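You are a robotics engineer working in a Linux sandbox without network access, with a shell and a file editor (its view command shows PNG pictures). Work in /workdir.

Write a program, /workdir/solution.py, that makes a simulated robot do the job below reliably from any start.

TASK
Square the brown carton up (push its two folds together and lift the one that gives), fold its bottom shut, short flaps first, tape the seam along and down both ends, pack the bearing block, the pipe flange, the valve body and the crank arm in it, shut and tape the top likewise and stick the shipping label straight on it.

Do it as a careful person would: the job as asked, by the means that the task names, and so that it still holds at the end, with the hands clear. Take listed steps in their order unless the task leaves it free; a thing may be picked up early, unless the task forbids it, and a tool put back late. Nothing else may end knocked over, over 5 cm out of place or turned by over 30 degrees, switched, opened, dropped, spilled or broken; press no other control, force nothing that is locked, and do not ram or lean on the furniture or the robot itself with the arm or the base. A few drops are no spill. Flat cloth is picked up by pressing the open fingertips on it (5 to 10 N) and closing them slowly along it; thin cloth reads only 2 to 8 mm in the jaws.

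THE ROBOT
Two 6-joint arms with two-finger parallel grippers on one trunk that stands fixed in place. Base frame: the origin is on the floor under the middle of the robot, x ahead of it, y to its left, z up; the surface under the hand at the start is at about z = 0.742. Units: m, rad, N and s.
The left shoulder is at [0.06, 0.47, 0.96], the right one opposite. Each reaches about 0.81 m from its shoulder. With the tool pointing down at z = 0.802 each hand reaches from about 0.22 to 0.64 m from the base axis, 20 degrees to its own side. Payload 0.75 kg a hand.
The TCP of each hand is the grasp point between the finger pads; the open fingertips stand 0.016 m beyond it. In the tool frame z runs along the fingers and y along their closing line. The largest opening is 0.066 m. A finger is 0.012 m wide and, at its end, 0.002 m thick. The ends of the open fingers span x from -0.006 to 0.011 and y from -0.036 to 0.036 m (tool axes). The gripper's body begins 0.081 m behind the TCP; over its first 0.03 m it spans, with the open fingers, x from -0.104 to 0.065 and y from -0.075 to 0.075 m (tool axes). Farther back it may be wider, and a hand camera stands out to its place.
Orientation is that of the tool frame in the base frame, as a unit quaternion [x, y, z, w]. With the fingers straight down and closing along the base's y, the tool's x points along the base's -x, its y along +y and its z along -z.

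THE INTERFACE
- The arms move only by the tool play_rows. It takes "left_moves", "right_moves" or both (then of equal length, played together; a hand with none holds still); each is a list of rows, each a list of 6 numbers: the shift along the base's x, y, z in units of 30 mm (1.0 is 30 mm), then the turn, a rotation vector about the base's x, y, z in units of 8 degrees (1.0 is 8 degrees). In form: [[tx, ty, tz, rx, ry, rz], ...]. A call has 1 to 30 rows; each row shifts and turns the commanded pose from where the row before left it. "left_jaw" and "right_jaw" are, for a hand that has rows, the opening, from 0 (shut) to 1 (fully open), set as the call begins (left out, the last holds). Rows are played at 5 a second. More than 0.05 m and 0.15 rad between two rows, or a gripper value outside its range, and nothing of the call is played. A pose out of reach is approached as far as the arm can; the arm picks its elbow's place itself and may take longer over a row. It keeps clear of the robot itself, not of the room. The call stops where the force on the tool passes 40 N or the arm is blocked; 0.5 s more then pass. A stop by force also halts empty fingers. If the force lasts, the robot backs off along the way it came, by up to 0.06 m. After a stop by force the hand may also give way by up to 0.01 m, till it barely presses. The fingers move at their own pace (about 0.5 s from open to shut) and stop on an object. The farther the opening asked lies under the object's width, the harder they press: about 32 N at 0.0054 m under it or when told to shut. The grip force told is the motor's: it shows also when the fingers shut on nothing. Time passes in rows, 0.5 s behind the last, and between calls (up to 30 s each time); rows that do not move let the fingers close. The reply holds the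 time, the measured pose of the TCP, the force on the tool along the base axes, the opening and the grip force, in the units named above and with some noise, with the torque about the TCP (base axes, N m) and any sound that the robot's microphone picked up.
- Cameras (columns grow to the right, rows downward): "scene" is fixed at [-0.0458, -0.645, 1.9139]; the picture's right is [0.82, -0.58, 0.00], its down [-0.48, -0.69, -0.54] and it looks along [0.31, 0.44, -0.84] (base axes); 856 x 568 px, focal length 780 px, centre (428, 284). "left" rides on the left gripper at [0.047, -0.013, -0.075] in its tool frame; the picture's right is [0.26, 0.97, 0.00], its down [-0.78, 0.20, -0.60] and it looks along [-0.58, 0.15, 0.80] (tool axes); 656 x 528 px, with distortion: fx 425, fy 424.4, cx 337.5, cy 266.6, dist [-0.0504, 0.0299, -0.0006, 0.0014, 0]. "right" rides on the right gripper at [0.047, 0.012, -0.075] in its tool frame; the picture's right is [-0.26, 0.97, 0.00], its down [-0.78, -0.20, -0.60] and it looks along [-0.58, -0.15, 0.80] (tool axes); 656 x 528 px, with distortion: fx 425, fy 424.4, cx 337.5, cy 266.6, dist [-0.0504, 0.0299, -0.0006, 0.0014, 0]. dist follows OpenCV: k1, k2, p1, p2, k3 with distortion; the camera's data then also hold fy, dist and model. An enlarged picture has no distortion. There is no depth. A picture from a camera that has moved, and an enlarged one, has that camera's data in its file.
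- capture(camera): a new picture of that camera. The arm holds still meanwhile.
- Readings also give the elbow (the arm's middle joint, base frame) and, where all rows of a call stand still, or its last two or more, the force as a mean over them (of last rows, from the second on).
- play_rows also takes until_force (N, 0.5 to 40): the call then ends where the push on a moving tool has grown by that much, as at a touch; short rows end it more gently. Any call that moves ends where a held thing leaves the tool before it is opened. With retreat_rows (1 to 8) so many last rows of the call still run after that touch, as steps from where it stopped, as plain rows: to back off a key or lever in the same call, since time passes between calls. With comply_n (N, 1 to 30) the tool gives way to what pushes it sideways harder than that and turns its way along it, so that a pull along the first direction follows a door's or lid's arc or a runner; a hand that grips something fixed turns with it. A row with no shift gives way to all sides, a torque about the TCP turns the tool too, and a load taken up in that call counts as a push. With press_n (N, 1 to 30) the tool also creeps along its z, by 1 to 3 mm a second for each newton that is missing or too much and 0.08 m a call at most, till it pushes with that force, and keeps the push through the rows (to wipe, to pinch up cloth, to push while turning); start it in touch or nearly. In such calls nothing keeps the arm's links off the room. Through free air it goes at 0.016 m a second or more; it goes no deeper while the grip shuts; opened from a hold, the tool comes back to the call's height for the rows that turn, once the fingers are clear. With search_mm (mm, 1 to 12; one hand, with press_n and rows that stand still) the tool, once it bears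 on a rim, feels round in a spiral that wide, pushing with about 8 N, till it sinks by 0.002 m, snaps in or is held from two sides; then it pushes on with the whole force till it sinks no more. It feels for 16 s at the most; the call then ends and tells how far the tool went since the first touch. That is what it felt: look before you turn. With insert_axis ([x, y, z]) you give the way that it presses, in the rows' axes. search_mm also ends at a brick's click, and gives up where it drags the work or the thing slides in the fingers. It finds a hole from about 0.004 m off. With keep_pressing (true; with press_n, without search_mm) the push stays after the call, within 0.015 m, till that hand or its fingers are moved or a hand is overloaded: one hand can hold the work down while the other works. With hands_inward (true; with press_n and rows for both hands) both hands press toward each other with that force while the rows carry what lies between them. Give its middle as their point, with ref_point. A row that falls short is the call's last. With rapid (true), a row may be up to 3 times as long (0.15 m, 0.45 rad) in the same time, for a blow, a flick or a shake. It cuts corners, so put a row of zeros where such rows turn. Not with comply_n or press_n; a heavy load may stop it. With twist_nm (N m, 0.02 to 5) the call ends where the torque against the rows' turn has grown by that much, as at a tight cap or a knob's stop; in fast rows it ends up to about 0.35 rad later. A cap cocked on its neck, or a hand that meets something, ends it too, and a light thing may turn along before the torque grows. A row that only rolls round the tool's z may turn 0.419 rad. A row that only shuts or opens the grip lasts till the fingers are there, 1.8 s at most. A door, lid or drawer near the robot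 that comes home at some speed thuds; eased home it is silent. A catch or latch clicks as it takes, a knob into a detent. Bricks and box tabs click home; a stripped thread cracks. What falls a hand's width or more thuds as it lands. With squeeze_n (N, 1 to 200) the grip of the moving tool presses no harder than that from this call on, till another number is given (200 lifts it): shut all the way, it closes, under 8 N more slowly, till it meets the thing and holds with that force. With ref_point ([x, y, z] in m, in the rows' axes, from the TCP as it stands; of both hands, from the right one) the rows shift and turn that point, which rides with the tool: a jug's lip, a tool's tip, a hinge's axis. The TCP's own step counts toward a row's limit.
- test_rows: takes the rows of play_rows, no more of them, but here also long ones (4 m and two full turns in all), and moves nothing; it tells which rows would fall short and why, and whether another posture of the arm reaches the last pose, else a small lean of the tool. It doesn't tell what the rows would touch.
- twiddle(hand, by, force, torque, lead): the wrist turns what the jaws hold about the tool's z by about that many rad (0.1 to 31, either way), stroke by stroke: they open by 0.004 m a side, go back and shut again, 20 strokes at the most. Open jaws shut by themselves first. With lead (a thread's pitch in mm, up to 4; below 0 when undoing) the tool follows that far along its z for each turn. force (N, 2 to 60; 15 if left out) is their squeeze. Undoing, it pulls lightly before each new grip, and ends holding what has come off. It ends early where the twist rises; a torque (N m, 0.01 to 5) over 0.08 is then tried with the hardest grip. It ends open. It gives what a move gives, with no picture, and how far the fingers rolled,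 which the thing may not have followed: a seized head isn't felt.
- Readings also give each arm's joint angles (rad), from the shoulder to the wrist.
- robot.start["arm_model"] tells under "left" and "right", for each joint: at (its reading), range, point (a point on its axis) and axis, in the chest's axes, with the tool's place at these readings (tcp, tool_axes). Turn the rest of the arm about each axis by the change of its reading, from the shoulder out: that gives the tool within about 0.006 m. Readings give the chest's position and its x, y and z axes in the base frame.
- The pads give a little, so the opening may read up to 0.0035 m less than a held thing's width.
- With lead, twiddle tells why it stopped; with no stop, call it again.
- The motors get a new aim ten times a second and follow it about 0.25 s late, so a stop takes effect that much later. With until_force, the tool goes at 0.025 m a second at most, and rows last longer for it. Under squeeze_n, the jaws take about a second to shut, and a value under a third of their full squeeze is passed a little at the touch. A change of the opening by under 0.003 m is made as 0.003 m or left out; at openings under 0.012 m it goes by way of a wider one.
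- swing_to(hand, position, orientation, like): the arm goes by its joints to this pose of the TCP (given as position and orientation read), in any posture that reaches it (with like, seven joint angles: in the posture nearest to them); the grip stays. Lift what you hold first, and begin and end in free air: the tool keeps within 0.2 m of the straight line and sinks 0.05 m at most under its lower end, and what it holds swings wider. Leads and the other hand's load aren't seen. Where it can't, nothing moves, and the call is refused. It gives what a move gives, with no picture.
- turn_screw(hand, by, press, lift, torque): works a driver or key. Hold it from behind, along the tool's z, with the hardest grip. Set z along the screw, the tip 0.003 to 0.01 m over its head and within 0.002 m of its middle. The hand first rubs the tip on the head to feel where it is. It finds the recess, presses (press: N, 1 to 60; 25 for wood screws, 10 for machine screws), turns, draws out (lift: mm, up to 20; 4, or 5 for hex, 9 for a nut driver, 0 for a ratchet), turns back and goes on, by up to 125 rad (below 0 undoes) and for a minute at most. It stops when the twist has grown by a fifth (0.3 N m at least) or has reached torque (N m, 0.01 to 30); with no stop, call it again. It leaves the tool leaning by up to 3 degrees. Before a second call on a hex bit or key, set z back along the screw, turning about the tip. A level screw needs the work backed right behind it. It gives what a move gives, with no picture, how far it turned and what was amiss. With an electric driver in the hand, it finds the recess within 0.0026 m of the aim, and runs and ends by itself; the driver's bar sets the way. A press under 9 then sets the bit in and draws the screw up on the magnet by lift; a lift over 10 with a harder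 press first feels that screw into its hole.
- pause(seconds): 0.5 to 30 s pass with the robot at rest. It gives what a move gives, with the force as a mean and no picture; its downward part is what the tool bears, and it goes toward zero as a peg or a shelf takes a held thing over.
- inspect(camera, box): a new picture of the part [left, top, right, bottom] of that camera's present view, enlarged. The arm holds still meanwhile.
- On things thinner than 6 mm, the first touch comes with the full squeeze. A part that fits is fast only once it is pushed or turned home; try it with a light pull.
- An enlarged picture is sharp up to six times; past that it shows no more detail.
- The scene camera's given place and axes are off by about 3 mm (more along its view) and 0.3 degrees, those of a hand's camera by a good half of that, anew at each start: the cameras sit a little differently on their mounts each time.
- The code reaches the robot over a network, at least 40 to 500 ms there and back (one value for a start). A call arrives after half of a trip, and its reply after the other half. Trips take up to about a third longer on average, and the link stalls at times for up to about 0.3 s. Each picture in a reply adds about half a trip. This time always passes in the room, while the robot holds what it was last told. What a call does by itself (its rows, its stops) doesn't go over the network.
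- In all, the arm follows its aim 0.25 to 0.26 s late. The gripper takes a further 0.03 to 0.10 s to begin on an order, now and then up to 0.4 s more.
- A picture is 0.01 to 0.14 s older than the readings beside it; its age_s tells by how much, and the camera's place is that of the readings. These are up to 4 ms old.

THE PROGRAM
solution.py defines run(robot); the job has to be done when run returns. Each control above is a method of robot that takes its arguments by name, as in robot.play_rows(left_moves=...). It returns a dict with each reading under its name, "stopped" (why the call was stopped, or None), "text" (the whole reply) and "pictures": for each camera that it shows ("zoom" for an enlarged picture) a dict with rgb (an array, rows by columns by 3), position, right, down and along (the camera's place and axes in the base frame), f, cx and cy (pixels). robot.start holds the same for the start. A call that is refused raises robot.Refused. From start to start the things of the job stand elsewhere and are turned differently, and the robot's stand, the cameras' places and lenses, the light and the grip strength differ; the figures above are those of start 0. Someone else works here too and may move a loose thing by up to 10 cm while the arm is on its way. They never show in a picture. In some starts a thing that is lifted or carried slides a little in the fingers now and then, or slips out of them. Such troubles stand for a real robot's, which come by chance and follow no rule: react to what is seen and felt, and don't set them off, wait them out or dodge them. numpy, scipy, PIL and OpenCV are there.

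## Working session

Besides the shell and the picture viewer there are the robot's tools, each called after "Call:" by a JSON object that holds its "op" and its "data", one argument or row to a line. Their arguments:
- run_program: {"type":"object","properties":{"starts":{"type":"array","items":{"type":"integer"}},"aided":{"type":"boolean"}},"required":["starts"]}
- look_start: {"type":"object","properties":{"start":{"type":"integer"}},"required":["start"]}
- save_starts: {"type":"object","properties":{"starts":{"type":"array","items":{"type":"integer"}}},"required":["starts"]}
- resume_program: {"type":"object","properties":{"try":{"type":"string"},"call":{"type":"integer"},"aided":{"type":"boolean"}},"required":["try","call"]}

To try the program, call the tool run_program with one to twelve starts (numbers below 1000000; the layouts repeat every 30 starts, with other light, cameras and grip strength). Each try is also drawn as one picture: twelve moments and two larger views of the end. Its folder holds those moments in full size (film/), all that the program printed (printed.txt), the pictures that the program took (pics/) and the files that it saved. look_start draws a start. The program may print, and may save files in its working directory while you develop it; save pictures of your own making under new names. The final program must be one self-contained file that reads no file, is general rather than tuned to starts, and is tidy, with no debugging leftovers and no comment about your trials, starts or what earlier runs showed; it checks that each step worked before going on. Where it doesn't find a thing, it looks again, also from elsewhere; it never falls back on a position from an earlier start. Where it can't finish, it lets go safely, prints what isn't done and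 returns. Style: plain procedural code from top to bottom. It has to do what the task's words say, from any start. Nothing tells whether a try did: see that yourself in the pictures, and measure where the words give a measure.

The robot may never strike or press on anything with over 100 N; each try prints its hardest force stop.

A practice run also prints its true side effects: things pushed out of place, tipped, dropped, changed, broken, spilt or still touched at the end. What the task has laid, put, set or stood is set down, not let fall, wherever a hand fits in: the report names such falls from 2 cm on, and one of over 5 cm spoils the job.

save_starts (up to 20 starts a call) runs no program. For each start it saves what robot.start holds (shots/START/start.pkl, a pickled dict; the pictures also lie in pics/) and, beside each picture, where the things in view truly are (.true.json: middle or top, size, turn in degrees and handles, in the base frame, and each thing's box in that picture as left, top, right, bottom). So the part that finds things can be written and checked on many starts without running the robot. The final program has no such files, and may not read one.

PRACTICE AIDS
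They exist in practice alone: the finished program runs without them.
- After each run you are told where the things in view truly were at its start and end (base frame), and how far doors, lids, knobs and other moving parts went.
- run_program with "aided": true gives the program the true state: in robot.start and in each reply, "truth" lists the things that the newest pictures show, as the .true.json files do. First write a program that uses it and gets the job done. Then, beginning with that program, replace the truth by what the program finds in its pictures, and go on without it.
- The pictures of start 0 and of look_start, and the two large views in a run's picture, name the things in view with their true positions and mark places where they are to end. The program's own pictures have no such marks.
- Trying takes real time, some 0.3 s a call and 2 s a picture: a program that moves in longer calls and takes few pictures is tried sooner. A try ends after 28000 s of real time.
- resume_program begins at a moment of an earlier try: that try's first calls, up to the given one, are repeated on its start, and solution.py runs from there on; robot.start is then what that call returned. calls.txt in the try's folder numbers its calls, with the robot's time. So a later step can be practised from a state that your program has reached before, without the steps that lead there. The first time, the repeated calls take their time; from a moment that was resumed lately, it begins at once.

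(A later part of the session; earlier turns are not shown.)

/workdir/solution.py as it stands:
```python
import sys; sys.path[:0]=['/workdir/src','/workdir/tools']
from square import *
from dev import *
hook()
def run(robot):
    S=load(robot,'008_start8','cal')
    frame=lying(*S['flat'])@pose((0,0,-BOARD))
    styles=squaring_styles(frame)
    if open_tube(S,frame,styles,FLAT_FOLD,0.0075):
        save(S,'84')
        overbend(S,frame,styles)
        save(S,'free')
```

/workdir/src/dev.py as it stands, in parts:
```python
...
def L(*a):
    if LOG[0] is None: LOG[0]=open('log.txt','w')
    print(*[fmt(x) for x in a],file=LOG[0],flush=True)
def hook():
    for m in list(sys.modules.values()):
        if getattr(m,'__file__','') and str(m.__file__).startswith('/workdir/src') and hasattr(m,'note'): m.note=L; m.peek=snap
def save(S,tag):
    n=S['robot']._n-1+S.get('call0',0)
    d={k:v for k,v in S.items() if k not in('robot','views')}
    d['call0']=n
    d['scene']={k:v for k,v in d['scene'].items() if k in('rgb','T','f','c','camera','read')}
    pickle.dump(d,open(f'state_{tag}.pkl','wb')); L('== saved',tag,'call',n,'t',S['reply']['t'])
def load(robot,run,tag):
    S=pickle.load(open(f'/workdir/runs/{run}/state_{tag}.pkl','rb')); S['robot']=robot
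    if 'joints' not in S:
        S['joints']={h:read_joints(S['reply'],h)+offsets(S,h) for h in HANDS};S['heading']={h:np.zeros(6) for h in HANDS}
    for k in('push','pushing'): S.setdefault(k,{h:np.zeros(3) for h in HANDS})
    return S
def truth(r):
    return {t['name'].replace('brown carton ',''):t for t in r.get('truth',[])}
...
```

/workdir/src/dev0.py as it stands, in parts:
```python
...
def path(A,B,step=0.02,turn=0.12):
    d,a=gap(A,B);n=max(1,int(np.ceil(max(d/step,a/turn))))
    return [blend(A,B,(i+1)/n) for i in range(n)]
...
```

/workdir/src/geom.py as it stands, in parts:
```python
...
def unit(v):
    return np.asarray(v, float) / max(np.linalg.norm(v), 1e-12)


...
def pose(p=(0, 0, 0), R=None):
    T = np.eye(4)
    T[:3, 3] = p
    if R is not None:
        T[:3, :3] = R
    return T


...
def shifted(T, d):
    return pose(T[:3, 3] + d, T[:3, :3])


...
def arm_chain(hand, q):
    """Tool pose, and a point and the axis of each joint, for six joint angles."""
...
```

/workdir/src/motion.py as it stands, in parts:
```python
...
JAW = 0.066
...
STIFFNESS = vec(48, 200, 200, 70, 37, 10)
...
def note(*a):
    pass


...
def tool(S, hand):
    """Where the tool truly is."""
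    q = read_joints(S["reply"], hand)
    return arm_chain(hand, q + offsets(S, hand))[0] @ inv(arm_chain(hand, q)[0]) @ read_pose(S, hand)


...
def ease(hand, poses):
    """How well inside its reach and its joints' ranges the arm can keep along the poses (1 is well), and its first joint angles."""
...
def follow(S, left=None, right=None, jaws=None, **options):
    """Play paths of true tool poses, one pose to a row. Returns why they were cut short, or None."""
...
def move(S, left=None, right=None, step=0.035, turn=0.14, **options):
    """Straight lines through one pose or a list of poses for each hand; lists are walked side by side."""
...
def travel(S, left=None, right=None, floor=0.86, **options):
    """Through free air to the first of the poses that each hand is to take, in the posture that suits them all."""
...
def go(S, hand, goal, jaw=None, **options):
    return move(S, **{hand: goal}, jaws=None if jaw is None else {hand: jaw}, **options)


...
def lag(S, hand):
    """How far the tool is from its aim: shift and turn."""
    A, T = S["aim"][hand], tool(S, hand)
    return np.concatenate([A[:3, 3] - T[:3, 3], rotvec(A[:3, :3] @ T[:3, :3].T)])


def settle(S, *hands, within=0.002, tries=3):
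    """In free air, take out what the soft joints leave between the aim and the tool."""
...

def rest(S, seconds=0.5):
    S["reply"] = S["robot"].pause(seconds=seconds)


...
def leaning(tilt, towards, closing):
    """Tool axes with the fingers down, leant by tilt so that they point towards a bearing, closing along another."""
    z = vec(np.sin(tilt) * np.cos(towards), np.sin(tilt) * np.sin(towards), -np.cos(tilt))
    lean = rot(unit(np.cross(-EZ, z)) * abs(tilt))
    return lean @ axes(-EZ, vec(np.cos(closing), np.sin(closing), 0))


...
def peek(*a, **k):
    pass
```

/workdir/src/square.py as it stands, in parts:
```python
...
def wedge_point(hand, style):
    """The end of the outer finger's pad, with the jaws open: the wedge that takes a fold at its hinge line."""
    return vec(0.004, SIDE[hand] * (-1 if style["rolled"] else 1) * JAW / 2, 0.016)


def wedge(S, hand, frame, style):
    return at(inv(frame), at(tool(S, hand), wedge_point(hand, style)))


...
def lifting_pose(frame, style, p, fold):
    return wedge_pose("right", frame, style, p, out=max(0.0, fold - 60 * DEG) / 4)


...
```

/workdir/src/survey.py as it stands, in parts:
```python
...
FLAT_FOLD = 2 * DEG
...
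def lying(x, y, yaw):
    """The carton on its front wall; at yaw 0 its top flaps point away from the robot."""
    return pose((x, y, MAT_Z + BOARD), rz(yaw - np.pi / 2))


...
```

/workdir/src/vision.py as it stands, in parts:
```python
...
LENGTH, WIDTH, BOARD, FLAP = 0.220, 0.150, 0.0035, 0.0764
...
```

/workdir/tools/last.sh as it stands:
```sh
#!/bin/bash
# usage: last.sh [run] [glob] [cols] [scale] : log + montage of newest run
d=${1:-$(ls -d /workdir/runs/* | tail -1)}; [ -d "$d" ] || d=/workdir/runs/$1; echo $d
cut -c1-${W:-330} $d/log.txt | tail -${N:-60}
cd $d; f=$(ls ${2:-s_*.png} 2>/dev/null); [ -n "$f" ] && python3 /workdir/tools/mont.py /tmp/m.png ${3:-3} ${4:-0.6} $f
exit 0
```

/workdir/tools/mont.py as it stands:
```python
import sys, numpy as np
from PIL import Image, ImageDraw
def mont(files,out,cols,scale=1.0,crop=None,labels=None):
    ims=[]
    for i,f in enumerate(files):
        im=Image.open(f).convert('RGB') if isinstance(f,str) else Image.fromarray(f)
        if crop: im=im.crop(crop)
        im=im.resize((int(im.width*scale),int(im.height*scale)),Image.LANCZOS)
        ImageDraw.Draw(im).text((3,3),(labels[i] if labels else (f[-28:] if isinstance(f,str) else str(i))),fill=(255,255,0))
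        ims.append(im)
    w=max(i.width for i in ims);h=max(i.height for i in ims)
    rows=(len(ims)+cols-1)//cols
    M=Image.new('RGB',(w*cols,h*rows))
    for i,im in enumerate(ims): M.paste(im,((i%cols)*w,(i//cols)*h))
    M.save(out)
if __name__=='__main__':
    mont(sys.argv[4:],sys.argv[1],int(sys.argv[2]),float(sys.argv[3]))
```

```bash
cd /workdir; grep -l "hands_inward" runs/*/solution.py; grep -n "press_n" runs/*/solution.py | cut -c1-220; grep -h "stopped" runs/01[0-9]*/log.txt | cut -c1-150 | sort | uniq -c; cut -c1-150 runs/016_start8/log.txt | tail -12
```

```text
runs/015_start8/solution.py:32:        r=S['reply']=robot.play_rows(right_moves=[[0,0,0,0,0,0]]*15,press_n=k,insert_axis=(-U).tolist(),keep_pressing=True);sh(k);L(r['stopped'],r['text'][:200].split('left_pos')[0]);rr=sna
      1 stopped in row 13 (right hand): the arm was blocked (hand on something outside); the commanded pose is now the measured one t: 68.9
      1 stopped stopped in row 1 (right hand): the arm was blocked (hand on something outside); the commanded pose is now the measured one
      1 stopped stopped in row 20 (right hand): the arm was blocked (hand on something outside); the commanded pose is now the measured one
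      1 stopped stopped in row 21 (right hand): the arm was blocked (hand on something outside); the commanded pose is now the measured one
      3 stopped stopped in row 3 (right hand): the arm was blocked (hand on something outside); the commanded pose is now the measured one
      1 stopped stopped in row 9 (right hand): the force on the tool passed its limit at 40 N (the readings are from after the stop); the commanded pose is no
lift carton [0.445, 0.019, 0.745] -75.0 1 {'lw': 2.0, 'kw': 178.0, 'ltf': 0.0, 'rtf': -0.0, 'lbf': 0.0, 'ftf': 0.0, 'ktf': 0.0, 'kbf': 0.0, 'fbf': 0.0
at R [268.5, 0.3, 11.9] [1.0, -1.0, -6.0] L [-114.4, 2.4, -0.3] [-1.0, -1.0, 23.0]
touch R [256.2, 1.6, 13.9] [0.0, -4.0, -2.0] L [-114.4, 2.4, -0.4] [-1.0, 0.0, 23.0]
push R [253.8, 0.7, 14.4] [10.0, -9.0, -0.0] L [-114.5, 2.4, -0.3] [-2.0, -2.0, 23.0]
lift R [187.8, -17.0, 23.9] [0.0, 4.0, -5.0] L [-114.4, 2.4, -0.4] [-1.0, 1.0, 24.0]
lift carton [0.446, 0.019, 0.744] -75.0 0 {'kw': 178.0, 'lw': 2.0, 'kbf': 0.0, 'ltf': 0.0, 'lbf': 0.0, 'rtf': -0.0, 'ktf': 0.0, 'ftf': 0.0, 'fbf': 0.0
at R [269.0, 0.0, 6.6] [2.0, -8.0, 1.0] L [-114.4, 2.4, -0.4] [-1.0, -1.0, 23.0]
touch R [257.4, 2.5, 9.4] [2.0, -12.0, 2.0] L [-114.4, 2.4, -0.4] [-1.0, -1.0, 23.0]
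push R [254.3, 1.6, 9.3] [10.0, -5.0, 2.0] L [-114.5, 2.5, -0.4] [-1.0, -1.0, 23.0]
lift R [253.9, 0.1, 15.9] [17.0, 8.0, -5.0] L [-114.6, 2.5, -0.3] [-2.0, -1.0, 24.0]
lift carton [0.445, 0.019, 0.744] -75.0 0 {'lw': 4.7, 'kw': 175.3, 'ltf': 0.0, 'lbf': 0.0, 'ktf': 0.0, 'ftf': 0.0, 'kbf': 0.0, 'fbf': 0.0}
== saved lift call 50 t 97.6
```

```bash
cd /workdir; cat > solution.py <<'E'
import sys; sys.path[:0]=['/workdir/src','/workdir/tools']
from square import *
from dev import *
hook()
def T(S):
    t=truth(S['robot'].inspect(camera='scene',box=[0,0,856,568]));return t
def run(robot):
    S=load(robot,'008_start8','cal')
    high={'rolled':False,'lean':0}
    first=True
    for lean,yw,h in ((0,0,.0065),(0,0,.008),(0,0,.0095),(18,-14,.005),(18,-14,.0065),(18,-14,.008),(18,-14,.0095),(30,-14,.008)):
        c=T(S)['brown carton'];frame=lying(*c['centre'][:2],(c['yaw']+90)*DEG)@pose((0,0,-BOARD))
        low={'rolled':False,'lean':0}
        R=frame[:3,:3]@rz(yw*DEG)@rot(EX*lean*DEG)@leaning(18*DEG,0,np.pi)
        left=pose(at(frame,(-0.120,0.03,0.0015*(lean>0)))-R@wedge_point('left',low),R)
        PR=lambda u,z:lifting_pose(frame,high,(u,-0.03,z),0)
        if first: travel(S,shifted(left,0.08*EZ),PR(0.29,0.08));first=False
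        move(S,shifted(left,0.014*EZ),PR(0.29,0.014));settle(S,*HANDS)
        S['push']={'left':-10*EZ,'right':-4*EZ};move(S,left,PR(0.29,0),step=0.004)
        z0=wedge(S,'right',frame,high)[2];level=z0+h;S['push']['right']=0*EZ
        go(S,'right',PR(0.29,level),step=0.006);zs=[]
        for u in np.arange(0.285,0.243,-0.005):
            go(S,'right',PR(u,level),step=0.004);p=wedge(S,'right',frame,high);zs.append((round(p[0]*1000),round((p[2]-z0)*1000,1)))
            S['bias']['right'][2]+=np.clip(0.5*(level-p[2]),-0.003,0.003)
        L(lean,yw,h,'z0',z0*1000,'L',wedge(S,'left',frame,low)*1000,zs[3:])
        d=unit(at(frame,p)*vec(1,1,0)-at(frame,wedge(S,'left',frame,low))*vec(1,1,0));out=[]
        for k,F in enumerate((6,6,8,10,12,14,16)):
            S['push']={'left':0.6*F*d-9*EZ,'right':-F*d}
            if move(S,left,[PR(p[0],level+0.022*(k>0))],step=0.004): out.append('stop');break
            if k:
                t=T(S);f=t['left wall']['now'] if 'left wall' in t else 180-t['back wall']['now']
                out.append((F,f,round(float(-S['reply']['right_contact_force']@-d))))
                if f>5: break
        L('   ',out)
        S['push']={'left':-9*EZ,'right':-3*d};move(S,left,PR(p[0],level),step=0.005)
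        S['push']={'left':0*EZ,'right':0*EZ};move(S,[shifted(left,0.03*EZ)],[PR(0.29,level),PR(0.29,0.03)],step=0.01)
        for hd in HANDS: S['bias'][hd]*=0
E
```

```text
(no output)
```

Call:
{"op": "resume_program", "data": {
  "try": "008_start8",
  "call": 41,
  "aided": true
}}

```text
start 8: the program crashed; ended at 72 s after 20 calls; force stops 0; side effects: ct box is still touched; ct box right is still touched; picture: runs/025_start8/film.png
truly, at the start (base frame, m): brown carton middle [0.447, 0.015, 0.744], turned -75.0 degrees; bearing block middle [0.4, 0.297, 0.754], turned 110.0 degrees; brown carton inside top [0.404, 0.003, 0.82], turned -75.0 degrees; pipe flange middle [0.323, -0.298, 0.757], turned 79.0 degrees; valve body middle [0.474, 0.313, 0.757], turned -98.0 degrees; crank arm middle [0.445, -0.506, 0.752], turned -4.0 degrees; shipping label middle [0.586, 0.265, 0.815], turned -107.0 degrees; brown carton back bottom flap middle [0.4, -0.153, 0.753], turned to 0.0 degrees (shut 90.0, open 0.0); brown carton front bottom flap middle [0.361, -0.008, 0.744], turned to 0.0 degrees (shut 90.0, open 0.0); brown carton left wall middle [0.438, 0.049, 0.75], turned to 2.0 degrees (shut 90.0, open 0.0); brown carton left bottom flap middle [0.356, 0.027, 0.75], turned to 0.0 degrees (shut 90.0, open 0.0); brown carton back wall middle [0.485, -0.13, 0.753], turned to 178.0 degrees (shut 90.0, open 0.0); brown carton left top flap middle [0.52, 0.07, 0.75], turned to 0.0 degrees (shut 90.0, open 0.0); label feeder middle [0.611, 0.258, 0.777], turned -107.0 degrees; brown carton front top flap middle [0.533, 0.037, 0.744], turned to 0.0 degrees (shut 90.0, open 0.0); brown carton back top flap middle [0.571, -0.107, 0.753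], turned to 0.0 degrees (shut 90.0, open 0.0)
truly, at the end (base frame, m): brown carton middle [0.446, 0.033, 0.75], turned -76.0 degrees; bearing block middle [0.4, 0.297, 0.754], turned 110.0 degrees; brown carton inside top [0.402, 0.026, 0.826], turned -76.0 degrees; pipe flange middle [0.323, -0.298, 0.757], turned 79.0 degrees; valve body middle [0.474, 0.313, 0.757], turned -98.0 degrees; crank arm middle [0.445, -0.506, 0.752], turned -4.0 degrees; shipping label middle [0.586, 0.265, 0.815], turned -107.0 degrees; brown carton left wall middle [0.438, 0.067, 0.754], turned to 2.0 degrees (shut 90.0, open 0.0); brown carton left top flap middle [0.52, 0.088, 0.754], turned to 0.0 degrees (shut 90.0, open 0.0); brown carton back wall middle [0.482, -0.112, 0.767], turned to 178.0 degrees (shut 90.0, open 0.0); brown carton back bottom flap middle [0.395, -0.133, 0.767], turned to 0.0 degrees (shut 90.0, open 0.0); brown carton front top flap middle [0.533, 0.054, 0.749], turned to 0.0 degrees (shut 90.0, open 0.0); brown carton left bottom flap middle [0.355, 0.047, 0.754], turned to 0.0 degrees (shut 90.0, open 0.0); brown carton front bottom flap middle [0.36, 0.012, 0.75], turned to 0.0 degrees (shut 90.0, open 0.0); brown carton back top flap middle [0.568, -0.091, 0.766], turned to 0.0 degrees (shut 90.0, open 0.0); red tape gun middle [0.541, -0.382, 0.769], turned 8.0 degrees
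truly, parts that move: brown carton back bottom flap turns from 90 (shut) to 0 (open) degrees: 0 at the start, 0 to 0 on the way, 0 at the end; brown carton front bottom flap turns from 90 (shut) to 0 (open) degrees: 0 at the start, 0 to 0 on the way, 0 at the end; brown carton left wall turns from 90 (shut) to 0 (open) degrees: 2 at the start, 2 to 2 on the way, 2 at the end; brown carton left bottom flap turns from 90 (shut) to 0 (open) degrees: 0 at the start, 0 to 0 on the way, 0 at the end; brown carton back wall turns from 90 (shut) to 0 (open) degrees: 178 at the start, 178 to 178 on the way, 178 at the end; brown carton left top flap turns from 90 (shut) to 0 (open) degrees: 0 at the start, 0 to 0 on the way, 0 at the end; brown carton front top flap turns from 90 (shut) to 0 (open) degrees: 0 at the start, 0 to 0 on the way, 0 at the end; brown carton back top flap turns from 90 (shut) to 0 (open) degrees: 0 at the start, 0 to 0 on the way, 0 at the end
Traceback (most recent call last):
  File "solution.py", line 32, in run
    out.append((F,f,round(float(-S['reply']['right_contact_force']@-d))))
                                ^^^^^^^^^^^^^^^^^^^^^^^^^^^^^^^^^^
TypeError: bad operand type for unary -: 'list'
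```

```bash
cd /workdir; W=220 tools/last.sh "" 'none' 5 0.34
```

```text
/workdir/runs/025_start8
0 0 0.0065 z0 0.1427 L [-122.8495, 28.4748, -0.5608] [[271, 4.5], [266, 4.6], [262, 5.2], [258, 5.5], [252, 7.4], [249, 7.4]]
```

```bash
cd /workdir; sed -i "s/round(float(-S\['reply'\]\['right_contact_force'\]@-d))/round(float(-d@S['reply']['right_contact_force']))/" solution.py
```

```text
(no output)
```

Call:
{"op": "resume_program", "data": {
  "try": "008_start8",
  "call": 41,
  "aided": true
}}

```text
start 8: the program ran to its end; ended at 256 s after 224 calls; force stops 0; side effects: none; picture: runs/026_start8/film.png
truly, at the start (base frame, m): brown carton middle [0.447, 0.015, 0.744], turned -75.0 degrees; bearing block middle [0.4, 0.297, 0.754], turned 110.0 degrees; brown carton inside top [0.404, 0.003, 0.82], turned -75.0 degrees; pipe flange middle [0.323, -0.298, 0.757], turned 79.0 degrees; valve body middle [0.474, 0.313, 0.757], turned -98.0 degrees; crank arm middle [0.445, -0.506, 0.752], turned -4.0 degrees; shipping label middle [0.586, 0.265, 0.815], turned -107.0 degrees; brown carton back bottom flap middle [0.4, -0.153, 0.753], turned to 0.0 degrees (shut 90.0, open 0.0); brown carton front bottom flap middle [0.361, -0.008, 0.744], turned to 0.0 degrees (shut 90.0, open 0.0); brown carton left wall middle [0.438, 0.049, 0.75], turned to 2.0 degrees (shut 90.0, open 0.0); brown carton left bottom flap middle [0.356, 0.027, 0.75], turned to 0.0 degrees (shut 90.0, open 0.0); brown carton back wall middle [0.485, -0.13, 0.753], turned to 178.0 degrees (shut 90.0, open 0.0); brown carton left top flap middle [0.52, 0.07, 0.75], turned to 0.0 degrees (shut 90.0, open 0.0); label feeder middle [0.611, 0.258, 0.777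], turned -107.0 degrees; brown carton front top flap middle [0.533, 0.037, 0.744], turned to 0.0 degrees (shut 90.0, open 0.0); brown carton back top flap middle [0.571, -0.107, 0.753], turned to 0.0 degrees (shut 90.0, open 0.0)
truly, at the end (base frame, m): brown carton middle [0.427, 0.133, 0.744], turned -93.0 degrees; bearing block middle [0.4, 0.297, 0.754], turned 110.0 degrees; brown carton inside top [0.383, 0.135, 0.82], turned -93.0 degrees; pipe flange middle [0.323, -0.298, 0.757], turned 79.0 degrees; valve body middle [0.474, 0.313, 0.757], turned -98.0 degrees; crank arm middle [0.445, -0.506, 0.752], turned -4.0 degrees; shipping label middle [0.594, 0.284, 0.815], turned -115.0 degrees; brown carton left wall middle [0.429, 0.168, 0.75], turned to 2.0 degrees (shut 90.0, open 0.0); brown carton right wall middle [0.419, -0.052, 0.746], turned to 2.0 degrees (shut 90.0, open 0.0); brown carton left top flap middle [0.514, 0.165, 0.751], turned to -0.7 degrees (shut 90.0, open 0.0); brown carton left bottom flap middle [0.344, 0.172, 0.75], turned to 0.0 degrees (shut 90.0, open 0.0); brown carton right bottom flap middle [0.334, -0.048, 0.746], turned to 0.0 degrees (shut 90.0, open 0.0); brown carton front top flap middle [0.516, 0.129, 0.744], turned to 0.8 degrees (shut 90.0, open 0.0); brown carton back wall middle [0.42, -0.016, 0.753], turned to 178.0 degrees (shut 90.0, open 0.0); brown carton front bottom flap middle [0.338, 0.137, 0.744], turned to 0.3 degrees (shut 90.0, open 0.0); brown carton right top flap middle [0.504, -0.055, 0.746], turned to 0.0 degrees (shut 90.0, open 0.0)
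truly, parts that move: brown carton back bottom flap turns from 90 (shut) to 0 (open) degrees: 0 at the start, 0 to 0 on the way, 0 at the end; brown carton front bottom flap turns from 90 (shut) to 0 (open) degrees: 0 at the start, 0 to 0.3 on the way, 0.3 at the end; brown carton left wall turns from 90 (shut) to 0 (open) degrees: 2 at the start, 2 to 10.6 on the way, 2 at the end; brown carton left bottom flap turns from 90 (shut) to 0 (open) degrees: 0 at the start, 0 to 0 on the way, 0 at the end; brown carton back wall turns from 90 (shut) to 0 (open) degrees: 178 at the start, 169.4 to 178 on the way, 178 at the end; brown carton left top flap turns from 90 (shut) to 0 (open) degrees: 0 at the start, -0.7 to 0 on the way, -0.7 at the end; brown carton front top flap turns from 90 (shut) to 0 (open) degrees: 0 at the start, 0 to 1.3 on the way, 0.8 at the end; brown carton back top flap turns from 90 (shut) to 0 (open) degrees: 0 at the start, 0 to 0 on the way, 0 at the end
```

```bash
cd /workdir; W=220 tools/last.sh "" 'none' 5 0.34
```

```text
/workdir/runs/026_start8
0 0 0.0065 z0 0.0375 L [-123.1869, 29.0462, -0.4912] [[272, 4.6], [267, 4.9], [263, 4.7], [258, 5.8], [253, 7.0], [249, 7.4]]
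    [[6, 2.0, -6], [8, 2.0, -8], [10, 2.0, -12], [12, 2.0, -13], [14, 2.0, -15], [16, 2.0, -19]]
0 0 0.008 z0 2.2092 L [-123.7288, 28.3449, -0.4208] [[272, 8.0], [266, 8.1], [263, 8.4], [259, 8.5], [254, 7.7], [249, 7.5]]
    [[6, 2.0, -5], [8, 2.0, -6], [10, 2.0, -11], [12, 2.0, -13], [14, 10.6, -14]]
0 0 0.0095 z0 2.0153 L [-123.1267, 27.9069, -2.4163] [[269, 9.0], [264, 9.1], [261, 8.8], [256, 9.6], [251, 9.4], [246, 9.0]]
    [[6, 2.0, -9], [8, 2.0, -10], [10, 2.0, -12], [12, 2.0, -15], [14, 7.3, -18]]
18 -14 0.005 z0 2.1592 L [-123.4085, 25.6485, -0.9654] [[271, 4.1], [266, 4.8], [262, 5.2], [257, 5.4], [253, 4.8], [249, 4.5]]
    [[6, 2.0, -8], [8, 2.0, -10], [10, 2.0, -14], [12, 2.0, -17], [14, 2.0, -22], [16, 2.0, -21]]
18 -14 0.0065 z0 1.8278 L [-122.8794, 24.4642, -1.2622] [[271, 6.1], [265, 6.2], [264, 5.7], [263, 5.2], [263, 4.9], [263, 4.8]]
    [[6, 2.0, -9], [8, 2.0, -9], [10, 2.0, -13], [12, 2.0, -14], [14, 2.2, -13], [16, 2.2, -21]]
18 -14 0.008 z0 2.1009 L [-121.0364, 25.7662, -0.9972] [[270, 7.8], [265, 8.2], [262, 7.3], [259, 6.9], [251, 7.7], [249, 8.1]]
    [[6, 2.0, -9], [8, 8.1, -3]]
18 -14 0.0095 z0 2.1925 L [-122.0531, 27.8836, -1.2365] [[269, 8.7], [265, 9.9], [262, 9.5], [263, 8.4], [262, 7.9], [262, 7.6]]
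    [[6, 2.3, -9], [8, 4.8, -11], [10, 8.2, -15]]
30 -14 0.008 z0 1.8228 L [-123.4597, 25.8907, 0.3294] [[269, 8.3], [265, 8.4], [261, 8.1], [256, 7.5], [256, 6.3], [255, 6.0]]
    [[6, 2.0, -9], [8, 2.0, -12], [10, 2.2, -13], [12, 2.9, -13], [14, 8.3, -15]]
```

```bash
cd /workdir
python3 - <<'E'
s=open('src/motion.py').read()
s=s.replace('''def rest(S''','''def feel(S, hand, way, limit, step=0.002, behind=0.0035):
    """Creep along a way till the tool stays behind its aim. Returns whether it met something."""
    start, before = S["aim"][hand], lag(S, hand)[:3] @ way
    for distance in np.arange(step, limit + step / 2, step):
        if follow(S, **{hand: [shifted(start, distance * way)]}) or lag(S, hand)[:3] @ way - before > behind:
            return True
    return False


def strongest_push(S, hand, way):
    """The most that the soft joints give along a way before the arm counts as blocked."""
    model, points, dirs = arm_chain(hand, S["joints"][hand])
    J = np.cross(dirs, model[:3, 3] - points)
    return 0.056 / np.linalg.norm(J.T @ (J @ way / STIFFNESS))


def rest(S''')
open('src/motion.py','w').write(s)
E
cat > src/square.py <<'E'
from survey import *

# ---------------------------------------------------------------- squaring up

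FOLD_LIMIT = 135 * DEG
# Tilt, bearing of the fingers and bearing of their closing line, as the left hand turns out of the rising wall's way.
LEFT_TURNS = vec((25, 31, -14), (24, 45, 30), (19, 80, 65), (12, 90, 90)) * DEG


def wedge_point(grip):
    """The end of the outer finger's pad, with the jaws open: the wedge that takes a fold at its hinge line."""
    return vec(0.004, SIDE[grip["hand"]] * (-1 if grip["rolled"] else 1) * JAW / 2, 0.016)


def wedge(S, grip):
    return at(inv(grip["frame"]), at(tool(S, grip["hand"]), wedge_point(grip)))


def wedge_pose(grip, u, z, tilt, towards, closing, out=0.0):
    R = grip["frame"][:3, :3] @ ry(-SIDE[grip["hand"]] * out) @ leaning(tilt, towards, closing + (0.0 if grip["rolled"] else np.pi))
    return pose(at(grip["frame"], (u, grip["v"], z)) - R @ wedge_point(grip), R)


def upper_fold(left, fold):
    """Where the fold that gives lies, for the other one at u = left."""
    return vec(left + LENGTH + WIDTH * np.cos(fold), BOARD + WIDTH * np.sin(fold))


def turn_poses(grip, u):
    return [wedge_pose(grip, u - back, 0.001, *turn) for turn, back in zip(LEFT_TURNS, (0, 0.002, 0.004, 0.004))]


def stop_pose(grip, u, z, fold):
    """The left hand as a stop at the lower fold, leaning away as far as the rising wall needs."""
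    return wedge_pose(grip, u, z, *LEFT_TURNS[-1], max(0.0, fold - (42 if grip["rolled"] else 54) * DEG))


def lifting_pose(grip, u, z, fold=0.0):
    return wedge_pose(grip, u, z, 18 * DEG, np.pi, 0.0, max(0.0, fold - 60 * DEG) / 4)


def squaring_grips(frame):
    """Where along its fold each hand takes it, and the way round that suits its arm best."""
    grips = []
    for hand, v in (("left", np.clip(0.15 * frame[0, 0], -0.03, 0.03)), ("right", -0.03)):
        ways = [{"hand": hand, "frame": frame, "v": v, "rolled": rolled} for rolled in (False, True)]
        for grip in ways:
            if hand == "left":
                grip["poses"] = turn_poses(grip, -0.117) + [stop_pose(grip, u, 0.01, a * DEG) for u, a in ((-0.09, 55), (-0.06, 70), (-0.03, 84))]
            else:
                grip["poses"] = [lifting_pose(grip, *upper_fold(u, a * DEG), a * DEG) for u, a in ((-0.11, 0), (-0.02, 84), (-0.02, 135))]
        grips.append(max(ways, key=lambda grip: ease(hand, grip["poses"])[0]))
        note("grip", hand, ease(hand, grips[-1]["poses"])[0], grips[-1]["rolled"])
    return grips


def squeeze_folds(S, low, high, fold, force, down=0.0):
    """Set both hands to push along the line between the two folds."""
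    along = low["frame"][:3, :3] @ unit(np.insert(upper_fold(0, fold), 1, high["v"] - low["v"]))
    force = min(force, strongest_push(S, "right", along))
    S["push"] = {"left": min(0.7 * force, strongest_push(S, "left", along) * 0.8) * along * vec(1, 1, 0) - down * EZ, "right": -force * along}


def spare(S, low, high, fold):
    """By how much the wedges stand farther apart than the folds would at this angle."""
    span = np.linalg.norm(wedge(S, high) - wedge(S, low))
    return span - np.hypot(np.linalg.norm(upper_fold(0, fold) - (0, BOARD)), high["v"] - low["v"])


def slide_onto_fold(S, high, start, end, level):
    """Bring the right wedge in level, putting its height right on the way."""
    S["push"]["right"] = np.zeros(3)
    go(S, "right", lifting_pose(high, start, level), step=0.008)
    for u in np.arange(start - 0.005, end, -0.005):
        go(S, "right", lifting_pose(high, u, level), step=0.005)
        note("glide", wedge(S, high) * 1000, level * 1000)
        S["bias"]["right"][2] += np.clip(0.55 * (level - wedge(S, high)[2]), -0.003, 0.003)


def break_open(S, low, high, mat):
    """Push the flat carton's folds together at their hinge lines and lift the right one. Returns whether it gave."""
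    for height in (0.0086, 0.0072, 0.0100, 0.0086):
        stop = wedge(S, low)[0]
        slide_onto_fold(S, high, min(stop + 0.412, 0.292), stop + 0.366, mat + height)
        u, _, z = wedge(S, high)
        squeeze_folds(S, low, high, FLAT_FOLD, 18.0, 9.0)
        move(S, turn_poses(low, stop)[0], [lifting_pose(high, u, z)] * 3)
        before = spare(S, low, high, FLAT_FOLD)
        move(S, turn_poses(low, stop)[0], lifting_pose(high, u - 0.002, z + 0.028), step=0.004)
        shrunk = before - spare(S, low, high, FLAT_FOLD)
        note("lifted", height, S["push"]["right"], wedge(S, low) * 1000, wedge(S, high) * 1000, before * 1000, shrunk * 1000)
        peek(S, "lifted")
        if abs(before) < 0.008 and 0.001 < shrunk < 0.005:
            return True
        squeeze_folds(S, low, high, FLAT_FOLD, 3.0, 9.0)
        move(S, turn_poses(low, stop)[0], lifting_pose(high, u, z), step=0.005)
        if abs(before) > 0.008 or shrunk > 0.005:
            break
    return False


def raise_walls(S, low, high, fold):
    """Go on pushing the folds together till the walls stand upright, shoving the carton clear of the left side's things."""
    stop = wedge(S, low)[0]
    over = wedge(S, high)[2] - upper_fold(0, fold)[1]

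    def lifted(angle, shift=0.0):
        return lifting_pose(high, *upper_fold(stop + 0.005 + shift, angle) + (0, over), angle)

    before = spare(S, low, high, fold)
    squeeze_folds(S, low, high, 38 * DEG, 6.0, 4.0)
    move(S, stop_pose(low, stop, 0.001, 0.0), [lifted(a) for a in np.linspace(fold, 38 * DEG, 4)[1:]], step=0.006)
    note("38", wedge(S, low) * 1000, wedge(S, high) * 1000, before, spare(S, low, high, 38 * DEG))
    peek(S, "38")
    if abs(spare(S, low, high, 38 * DEG) - before) > 0.009:
        squeeze_folds(S, low, high, fold, 3.0, 4.0)
        move(S, stop_pose(low, stop, 0.001, 0.0), lifted(fold), step=0.008)
        return False
    squeeze_folds(S, low, high, 84 * DEG, 4.0)
    steps = [(a * DEG, 0.095 * (a - 38) / 46) for a in np.linspace(38, 84, 7)[1:]]
    move(S, [stop_pose(low, stop + shift, 0.007, a) for a, shift in steps], [lifted(a, shift) for a, shift in steps], step=0.008)
    note("84", wedge(S, low) * 1000, wedge(S, high) * 1000)
    peek(S, "84")
    return True


def overbend(S, low, high):
    """The right wedge alone takes the creases as far as they go, since they spring back, and lets them return."""
    turn, corner, left = high["frame"][:3, :3], wedge(S, high), wedge(S, low)[0] + 0.008
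    fold = np.arccos(np.clip((corner[0] - left - LENGTH) / WIDTH, -1, 1))
    over = corner[2] - upper_fold(left, fold)[1]

    def sweep(start, end, press, drive):
        radial = turn @ vec(np.cos(end), 0, np.sin(end))
        S["push"]["right"] = -press * radial + drive * np.cross(radial, turn[:, 1])
        go(S, "right", [lifting_pose(high, *upper_fold(left, a) + (0, over), a) for a in np.linspace(start, end, 5)[1:]], step=0.008)
        note("sweep", end / DEG, wedge(S, high) * 1000, S["reply"]["right_contact_force"])

    sweep(fold, 90 * DEG, 12.0, 1.5)
    S["push"]["left"] = np.zeros(3)
    go(S, "left", [shifted(S["aim"]["left"], k * turn @ vec(-0.04, 0, 0.07)) for k in (1, 3)])
    peek(S, "off")
    sweep(90 * DEG, 102 * DEG, 8.0, 1.5)
    sweep(102 * DEG, 116 * DEG, 1.0, 1.5)
    peek(S, "116")
    sweep(116 * DEG, FOLD_LIMIT, 0.0, 3.0)
    peek(S, "135")
    rest(S, 30)
    peek(S, "135")
    sweep(FOLD_LIMIT, 95 * DEG, 0.0, 0.0)
    go(S, "right", [shifted(S["aim"]["right"], turn @ vec(0.06, 0, up)) for up in (0.002, 0.06)], step=0.012)
    peek(S, "free")


def push_square(S, T, fold):
    """One go at squaring the carton that lies at T with its walls at this angle."""
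    low, high = squaring_grips(T @ pose((0, 0, -BOARD)))
    flat = fold < 8 * DEG
    left, corner = turn_poses(low, -LENGTH / 2 - 0.007)[0 if flat else -1], upper_fold(-LENGTH / 2, fold)
    right, up = lifting_pose(high, corner[0] + 0.032, 0.0 if flat else corner[1]), 0.10 * EZ
    travel(S, [shifted(left, up)] + low["poses"][0 if flat else 3:], [shifted(right, up)] + high["poses"], jaws={"left": JAW, "right": JAW})
    move(S, [shifted(left, 0.02 * EZ), shifted(left, 0.01 * EZ)], [shifted(right, 0.02 * EZ), shifted(right, 0.01 * EZ)], step=0.02)
    settle(S, "left")
    S["push"]["left"] = -9 * EZ
    go(S, "left", left, step=0.004)
    if flat:
        feel(S, "right", -EZ, 0.024)
        note("mat", wedge(S, high) * 1000)
        if not break_open(S, low, high, wedge(S, high)[2]):
            return
        fold = 12.5 * DEG
        squeeze_folds(S, low, high, fold, 10.0, 6.0)
        move(S, turn_poses(low, wedge(S, low)[0])[1:], S["aim"]["right"], turn=0.1)
        peek(S, "spun")
    else:
        slide_onto_fold(S, high, corner[0] + 0.032, wedge(S, low)[0] + corner[0] + LENGTH / 2, corner[1] - 0.002)
    if raise_walls(S, low, high, fold):
        overbend(S, low, high)
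E
cat > solution.py <<'E'
import sys; sys.path[:0]=['/workdir/src','/workdir/tools']
from square import *
from dev import *
hook()
def run(robot):
    S=load(robot,'008_start8','cal')
    push_square(S,lying(*S['flat']),FLAT_FOLD)
    save(S,'free')
E
python3 - <<'E'
import sys; sys.path[:0]=['/workdir/src']
import square
from square import *
import pickle
Ls=pickle.load(open('/workdir/tools/layouts.pkl','rb'))
for s in range(30):
    c=Ls[s].get('brown carton')
    if not c: continue
    out=[]
    square.note=lambda *a: out.append('%.2f/%d'%a[2:])
    squaring_grips(lying(*c['centre'][:2],(c['yaw']+90)*DEG)@pose((0,0,-BOARD)))
    print(s,*out,end=' | ')
E
```

```text
0 0.85/0 1.00/0 | 1 0.91/0 1.00/0 | 2 0.78/0 1.00/0 | 3 0.39/0 1.00/0 | 4 0.37/0 1.00/0 | 5 0.40/0 1.00/0 | 7 0.99/0 1.00/0 | 8 0.56/0 1.00/0 | 9 0.30/1 1.00/0 | 10 0.99/0 1.00/0 | 11 0.82/0 1.00/0 | 12 0.99/0 1.00/0 | 13 0.64/0 1.00/0 | 14 0.66/0 1.00/0 | 15 0.59/1 1.00/0 | 16 0.50/0 0.69/0 | 17 0.82/0 0.89/0 | 18 0.57/0 1.00/0 | 19 0.67/0 1.00/0 | 20 0.48/0 1.00/0 | 21 0.99/0 0.99/0 | 22 0.68/0 1.00/0 | 23 0.47/0 1.00/0 | 24 0.35/0 1.00/0 | 25 0.99/0 0.85/0 | 26 0.41/0 1.00/0 | 27 0.80/0 0.98/0 | 28 0.99/0 1.00/0 | 29 0.76/0 0.91/0 | 
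```

Call:
{"op": "resume_program", "data": {
  "try": "008_start8",
  "call": 41,
  "aided": true
}}

```text
start 8: the program ran to its end; ended at 135 s after 44 calls; force stops 0; side effects: none; picture: runs/027_start8/film.png
truly, at the start (base frame, m): brown carton middle [0.447, 0.015, 0.744], turned -75.0 degrees; bearing block middle [0.4, 0.297, 0.754], turned 110.0 degrees; brown carton inside top [0.404, 0.003, 0.82], turned -75.0 degrees; pipe flange middle [0.323, -0.298, 0.757], turned 79.0 degrees; valve body middle [0.474, 0.313, 0.757], turned -98.0 degrees; crank arm middle [0.445, -0.506, 0.752], turned -4.0 degrees; shipping label middle [0.586, 0.265, 0.815], turned -107.0 degrees; brown carton back bottom flap middle [0.4, -0.153, 0.753], turned to 0.0 degrees (shut 90.0, open 0.0); brown carton front bottom flap middle [0.361, -0.008, 0.744], turned to 0.0 degrees (shut 90.0, open 0.0); brown carton left wall middle [0.438, 0.049, 0.75], turned to 2.0 degrees (shut 90.0, open 0.0); brown carton left bottom flap middle [0.356, 0.027, 0.75], turned to 0.0 degrees (shut 90.0, open 0.0); brown carton back wall middle [0.485, -0.13, 0.753], turned to 178.0 degrees (shut 90.0, open 0.0); brown carton left top flap middle [0.52, 0.07, 0.75], turned to 0.0 degrees (shut 90.0, open 0.0); label feeder middle [0.611, 0.258, 0.777], turned -107.0 degrees; brown carton front top flap middle [0.533, 0.037, 0.744], turned to 0.0 degrees (shut 90.0, open 0.0); brown carton back top flap middle [0.571, -0.107, 0.753], turned to 0.0 degrees (shut 90.0, open 0.0)
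truly, at the end (base frame, m): brown carton middle [0.47, -0.057, 0.744], turned -76.0 degrees; bearing block middle [0.4, 0.297, 0.754], turned 110.0 degrees; pipe flange middle [0.323, -0.298, 0.757], turned 79.0 degrees; valve body middle [0.474, 0.313, 0.757], turned -98.0 degrees; crank arm middle [0.445, -0.506, 0.752], turned -4.0 degrees; shipping label middle [0.586, 0.265, 0.815], turned -107.0 degrees; brown carton back wall middle [0.472, -0.067, 0.897], turned to 94.0 degrees (shut 90.0, open 0.0); brown carton right wall middle [0.498, -0.171, 0.82], turned to 86.0 degrees (shut 90.0, open 0.0); brown carton back bottom flap middle [0.386, -0.089, 0.897], turned to 0.0 degrees (shut 90.0, open 0.0); brown carton right bottom flap middle [0.416, -0.192, 0.82], turned to 0.0 degrees (shut 90.0, open 0.0); brown carton back top flap middle [0.558, -0.045, 0.897], turned to 0.0 degrees (shut 90.0, open 0.0); brown carton right top flap middle [0.581, -0.15, 0.82], turned to 0.0 degrees (shut 90.0, open 0.0); brown carton left top flap middle [0.526, 0.067, 0.821], turned to -0.0 degrees (shut 90.0, open 0.0); brown carton left wall middle [0.443, 0.046, 0.821], turned to 86.0 degrees (shut 90.0, open 0.0); brown carton left bottom flap middle [0.361, 0.025, 0.821], turned to -0.0 degrees (shut 90.0, open 0.0); label feeder middle [0.611, 0.258, 0.777], turned -107.0 degrees
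truly, parts that move: brown carton back bottom flap turns from 90 (shut) to 0 (open) degrees: 0 at the start, 0 to 0 on the way, 0 at the end; brown carton front bottom flap turns from 90 (shut) to 0 (open) degrees: 0 at the start, 0 to 1.3 on the way, 1.3 at the end; brown carton left wall turns from 90 (shut) to 0 (open) degrees: 2 at the start, 2 to 135 on the way, 86 at the end; brown carton left bottom flap turns from 90 (shut) to 0 (open) degrees: 0 at the start, 0 to 0 on the way, -0 at the end; brown carton back wall turns from 90 (shut) to 0 (open) degrees: 178 at the start, 45 to 178 on the way, 94 at the end; brown carton left top flap turns from 90 (shut) to 0 (open) degrees: 0 at the start, 0 to 0 on the way, -0 at the end; brown carton front top flap turns from 90 (shut) to 0 (open) degrees: 0 at the start, 0 to 0 on the way, 0 at the end; brown carton back top flap turns from 90 (shut) to 0 (open) degrees: 0 at the start, 0 to 0 on the way, 0 at the end
```

```bash
cd /workdir; W=170 tools/last.sh "" 's_*' 5 0.34
```

```text
/workdir/runs/027_start8
grip left 0.5706 False
grip right 0.9972 False
mat [289.2115, -38.6051, -0.0833]
glide [284.4461, -36.1009, 6.818] 8.5167
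glide [280.9155, -36.0277, 7.5103] 8.5167
glide [275.4407, -35.2228, 7.3929] 8.5167
glide [270.1844, -35.5817, 7.7291] 8.5167
glide [266.0195, -37.2769, 6.7788] 8.5167
glide [260.7127, -36.057, 8.1648] 8.5167
glide [257.3341, -36.3719, 8.4225] 8.5167
glide [252.4877, -36.3402, 7.9772] 8.5167
glide [247.9748, -36.6757, 8.8697] 8.5167
lifted 0.0086 [-1.1344, 11.3705, -0.2664] [-122.2763, 28.5161, 1.717] [242.0591, -38.781, 34.8622] -0.9085 1.8929
lifted carton [0.446, 0.028, 0.744] -77.0 0 kw=167.9 lw=12.1
spun carton [0.448, 0.032, 0.744] -77.0 0 kw=166.1 lw=13.9
38 [-133.3651, 26.367, -0.0762] [209.185, -32.2687, 99.8392] 0.005 0.0059
38 carton [0.449, 0.031, 0.744] -76.0 0 kw=140.3 lw=39.7
84 [-36.2082, 23.146, 4.4326] [191.508, -34.7872, 155.5502]
84 carton [0.47, -0.062, 0.748] -77.0 2 kw=89.1 lw=90.9
sweep 90.0 [186.8599, -33.4361, 154.9749] [-5.0, -4.3, 16.2]
off carton [0.472, -0.061, 0.744] -77.0 0 kw=89.2 lw=90.8
sweep 102.0 [156.2955, -31.9366, 152.2896] [-3.3, -0.2, 10.8]
sweep 116.0 [121.6292, -32.7224, 141.5172] [-7.4, -5.2, 4.4]
116 carton [0.472, -0.061, 0.745] -77.0 1 kw=63.5 lw=116.5 rw=116.5
sweep 135.0 [77.4666, -33.56, 113.6198] [3.1, -0.8, 8.7]
135 carton [0.471, -0.057, 0.744] -77.0 0 fbf=1.3 kw=45 lw=135 rw=135
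135 carton [0.47, -0.055, 0.744] -77.0 0 fbf=1.3 kw=45 lw=135 rw=135
sweep 95.0 [177.3287, -33.6747, 155.8187] [6.8, 4.7, 0.4]
free carton [0.47, -0.057, 0.744] -76.0 0 kw=94 lw=86
== saved free call 85 t 135.1
```

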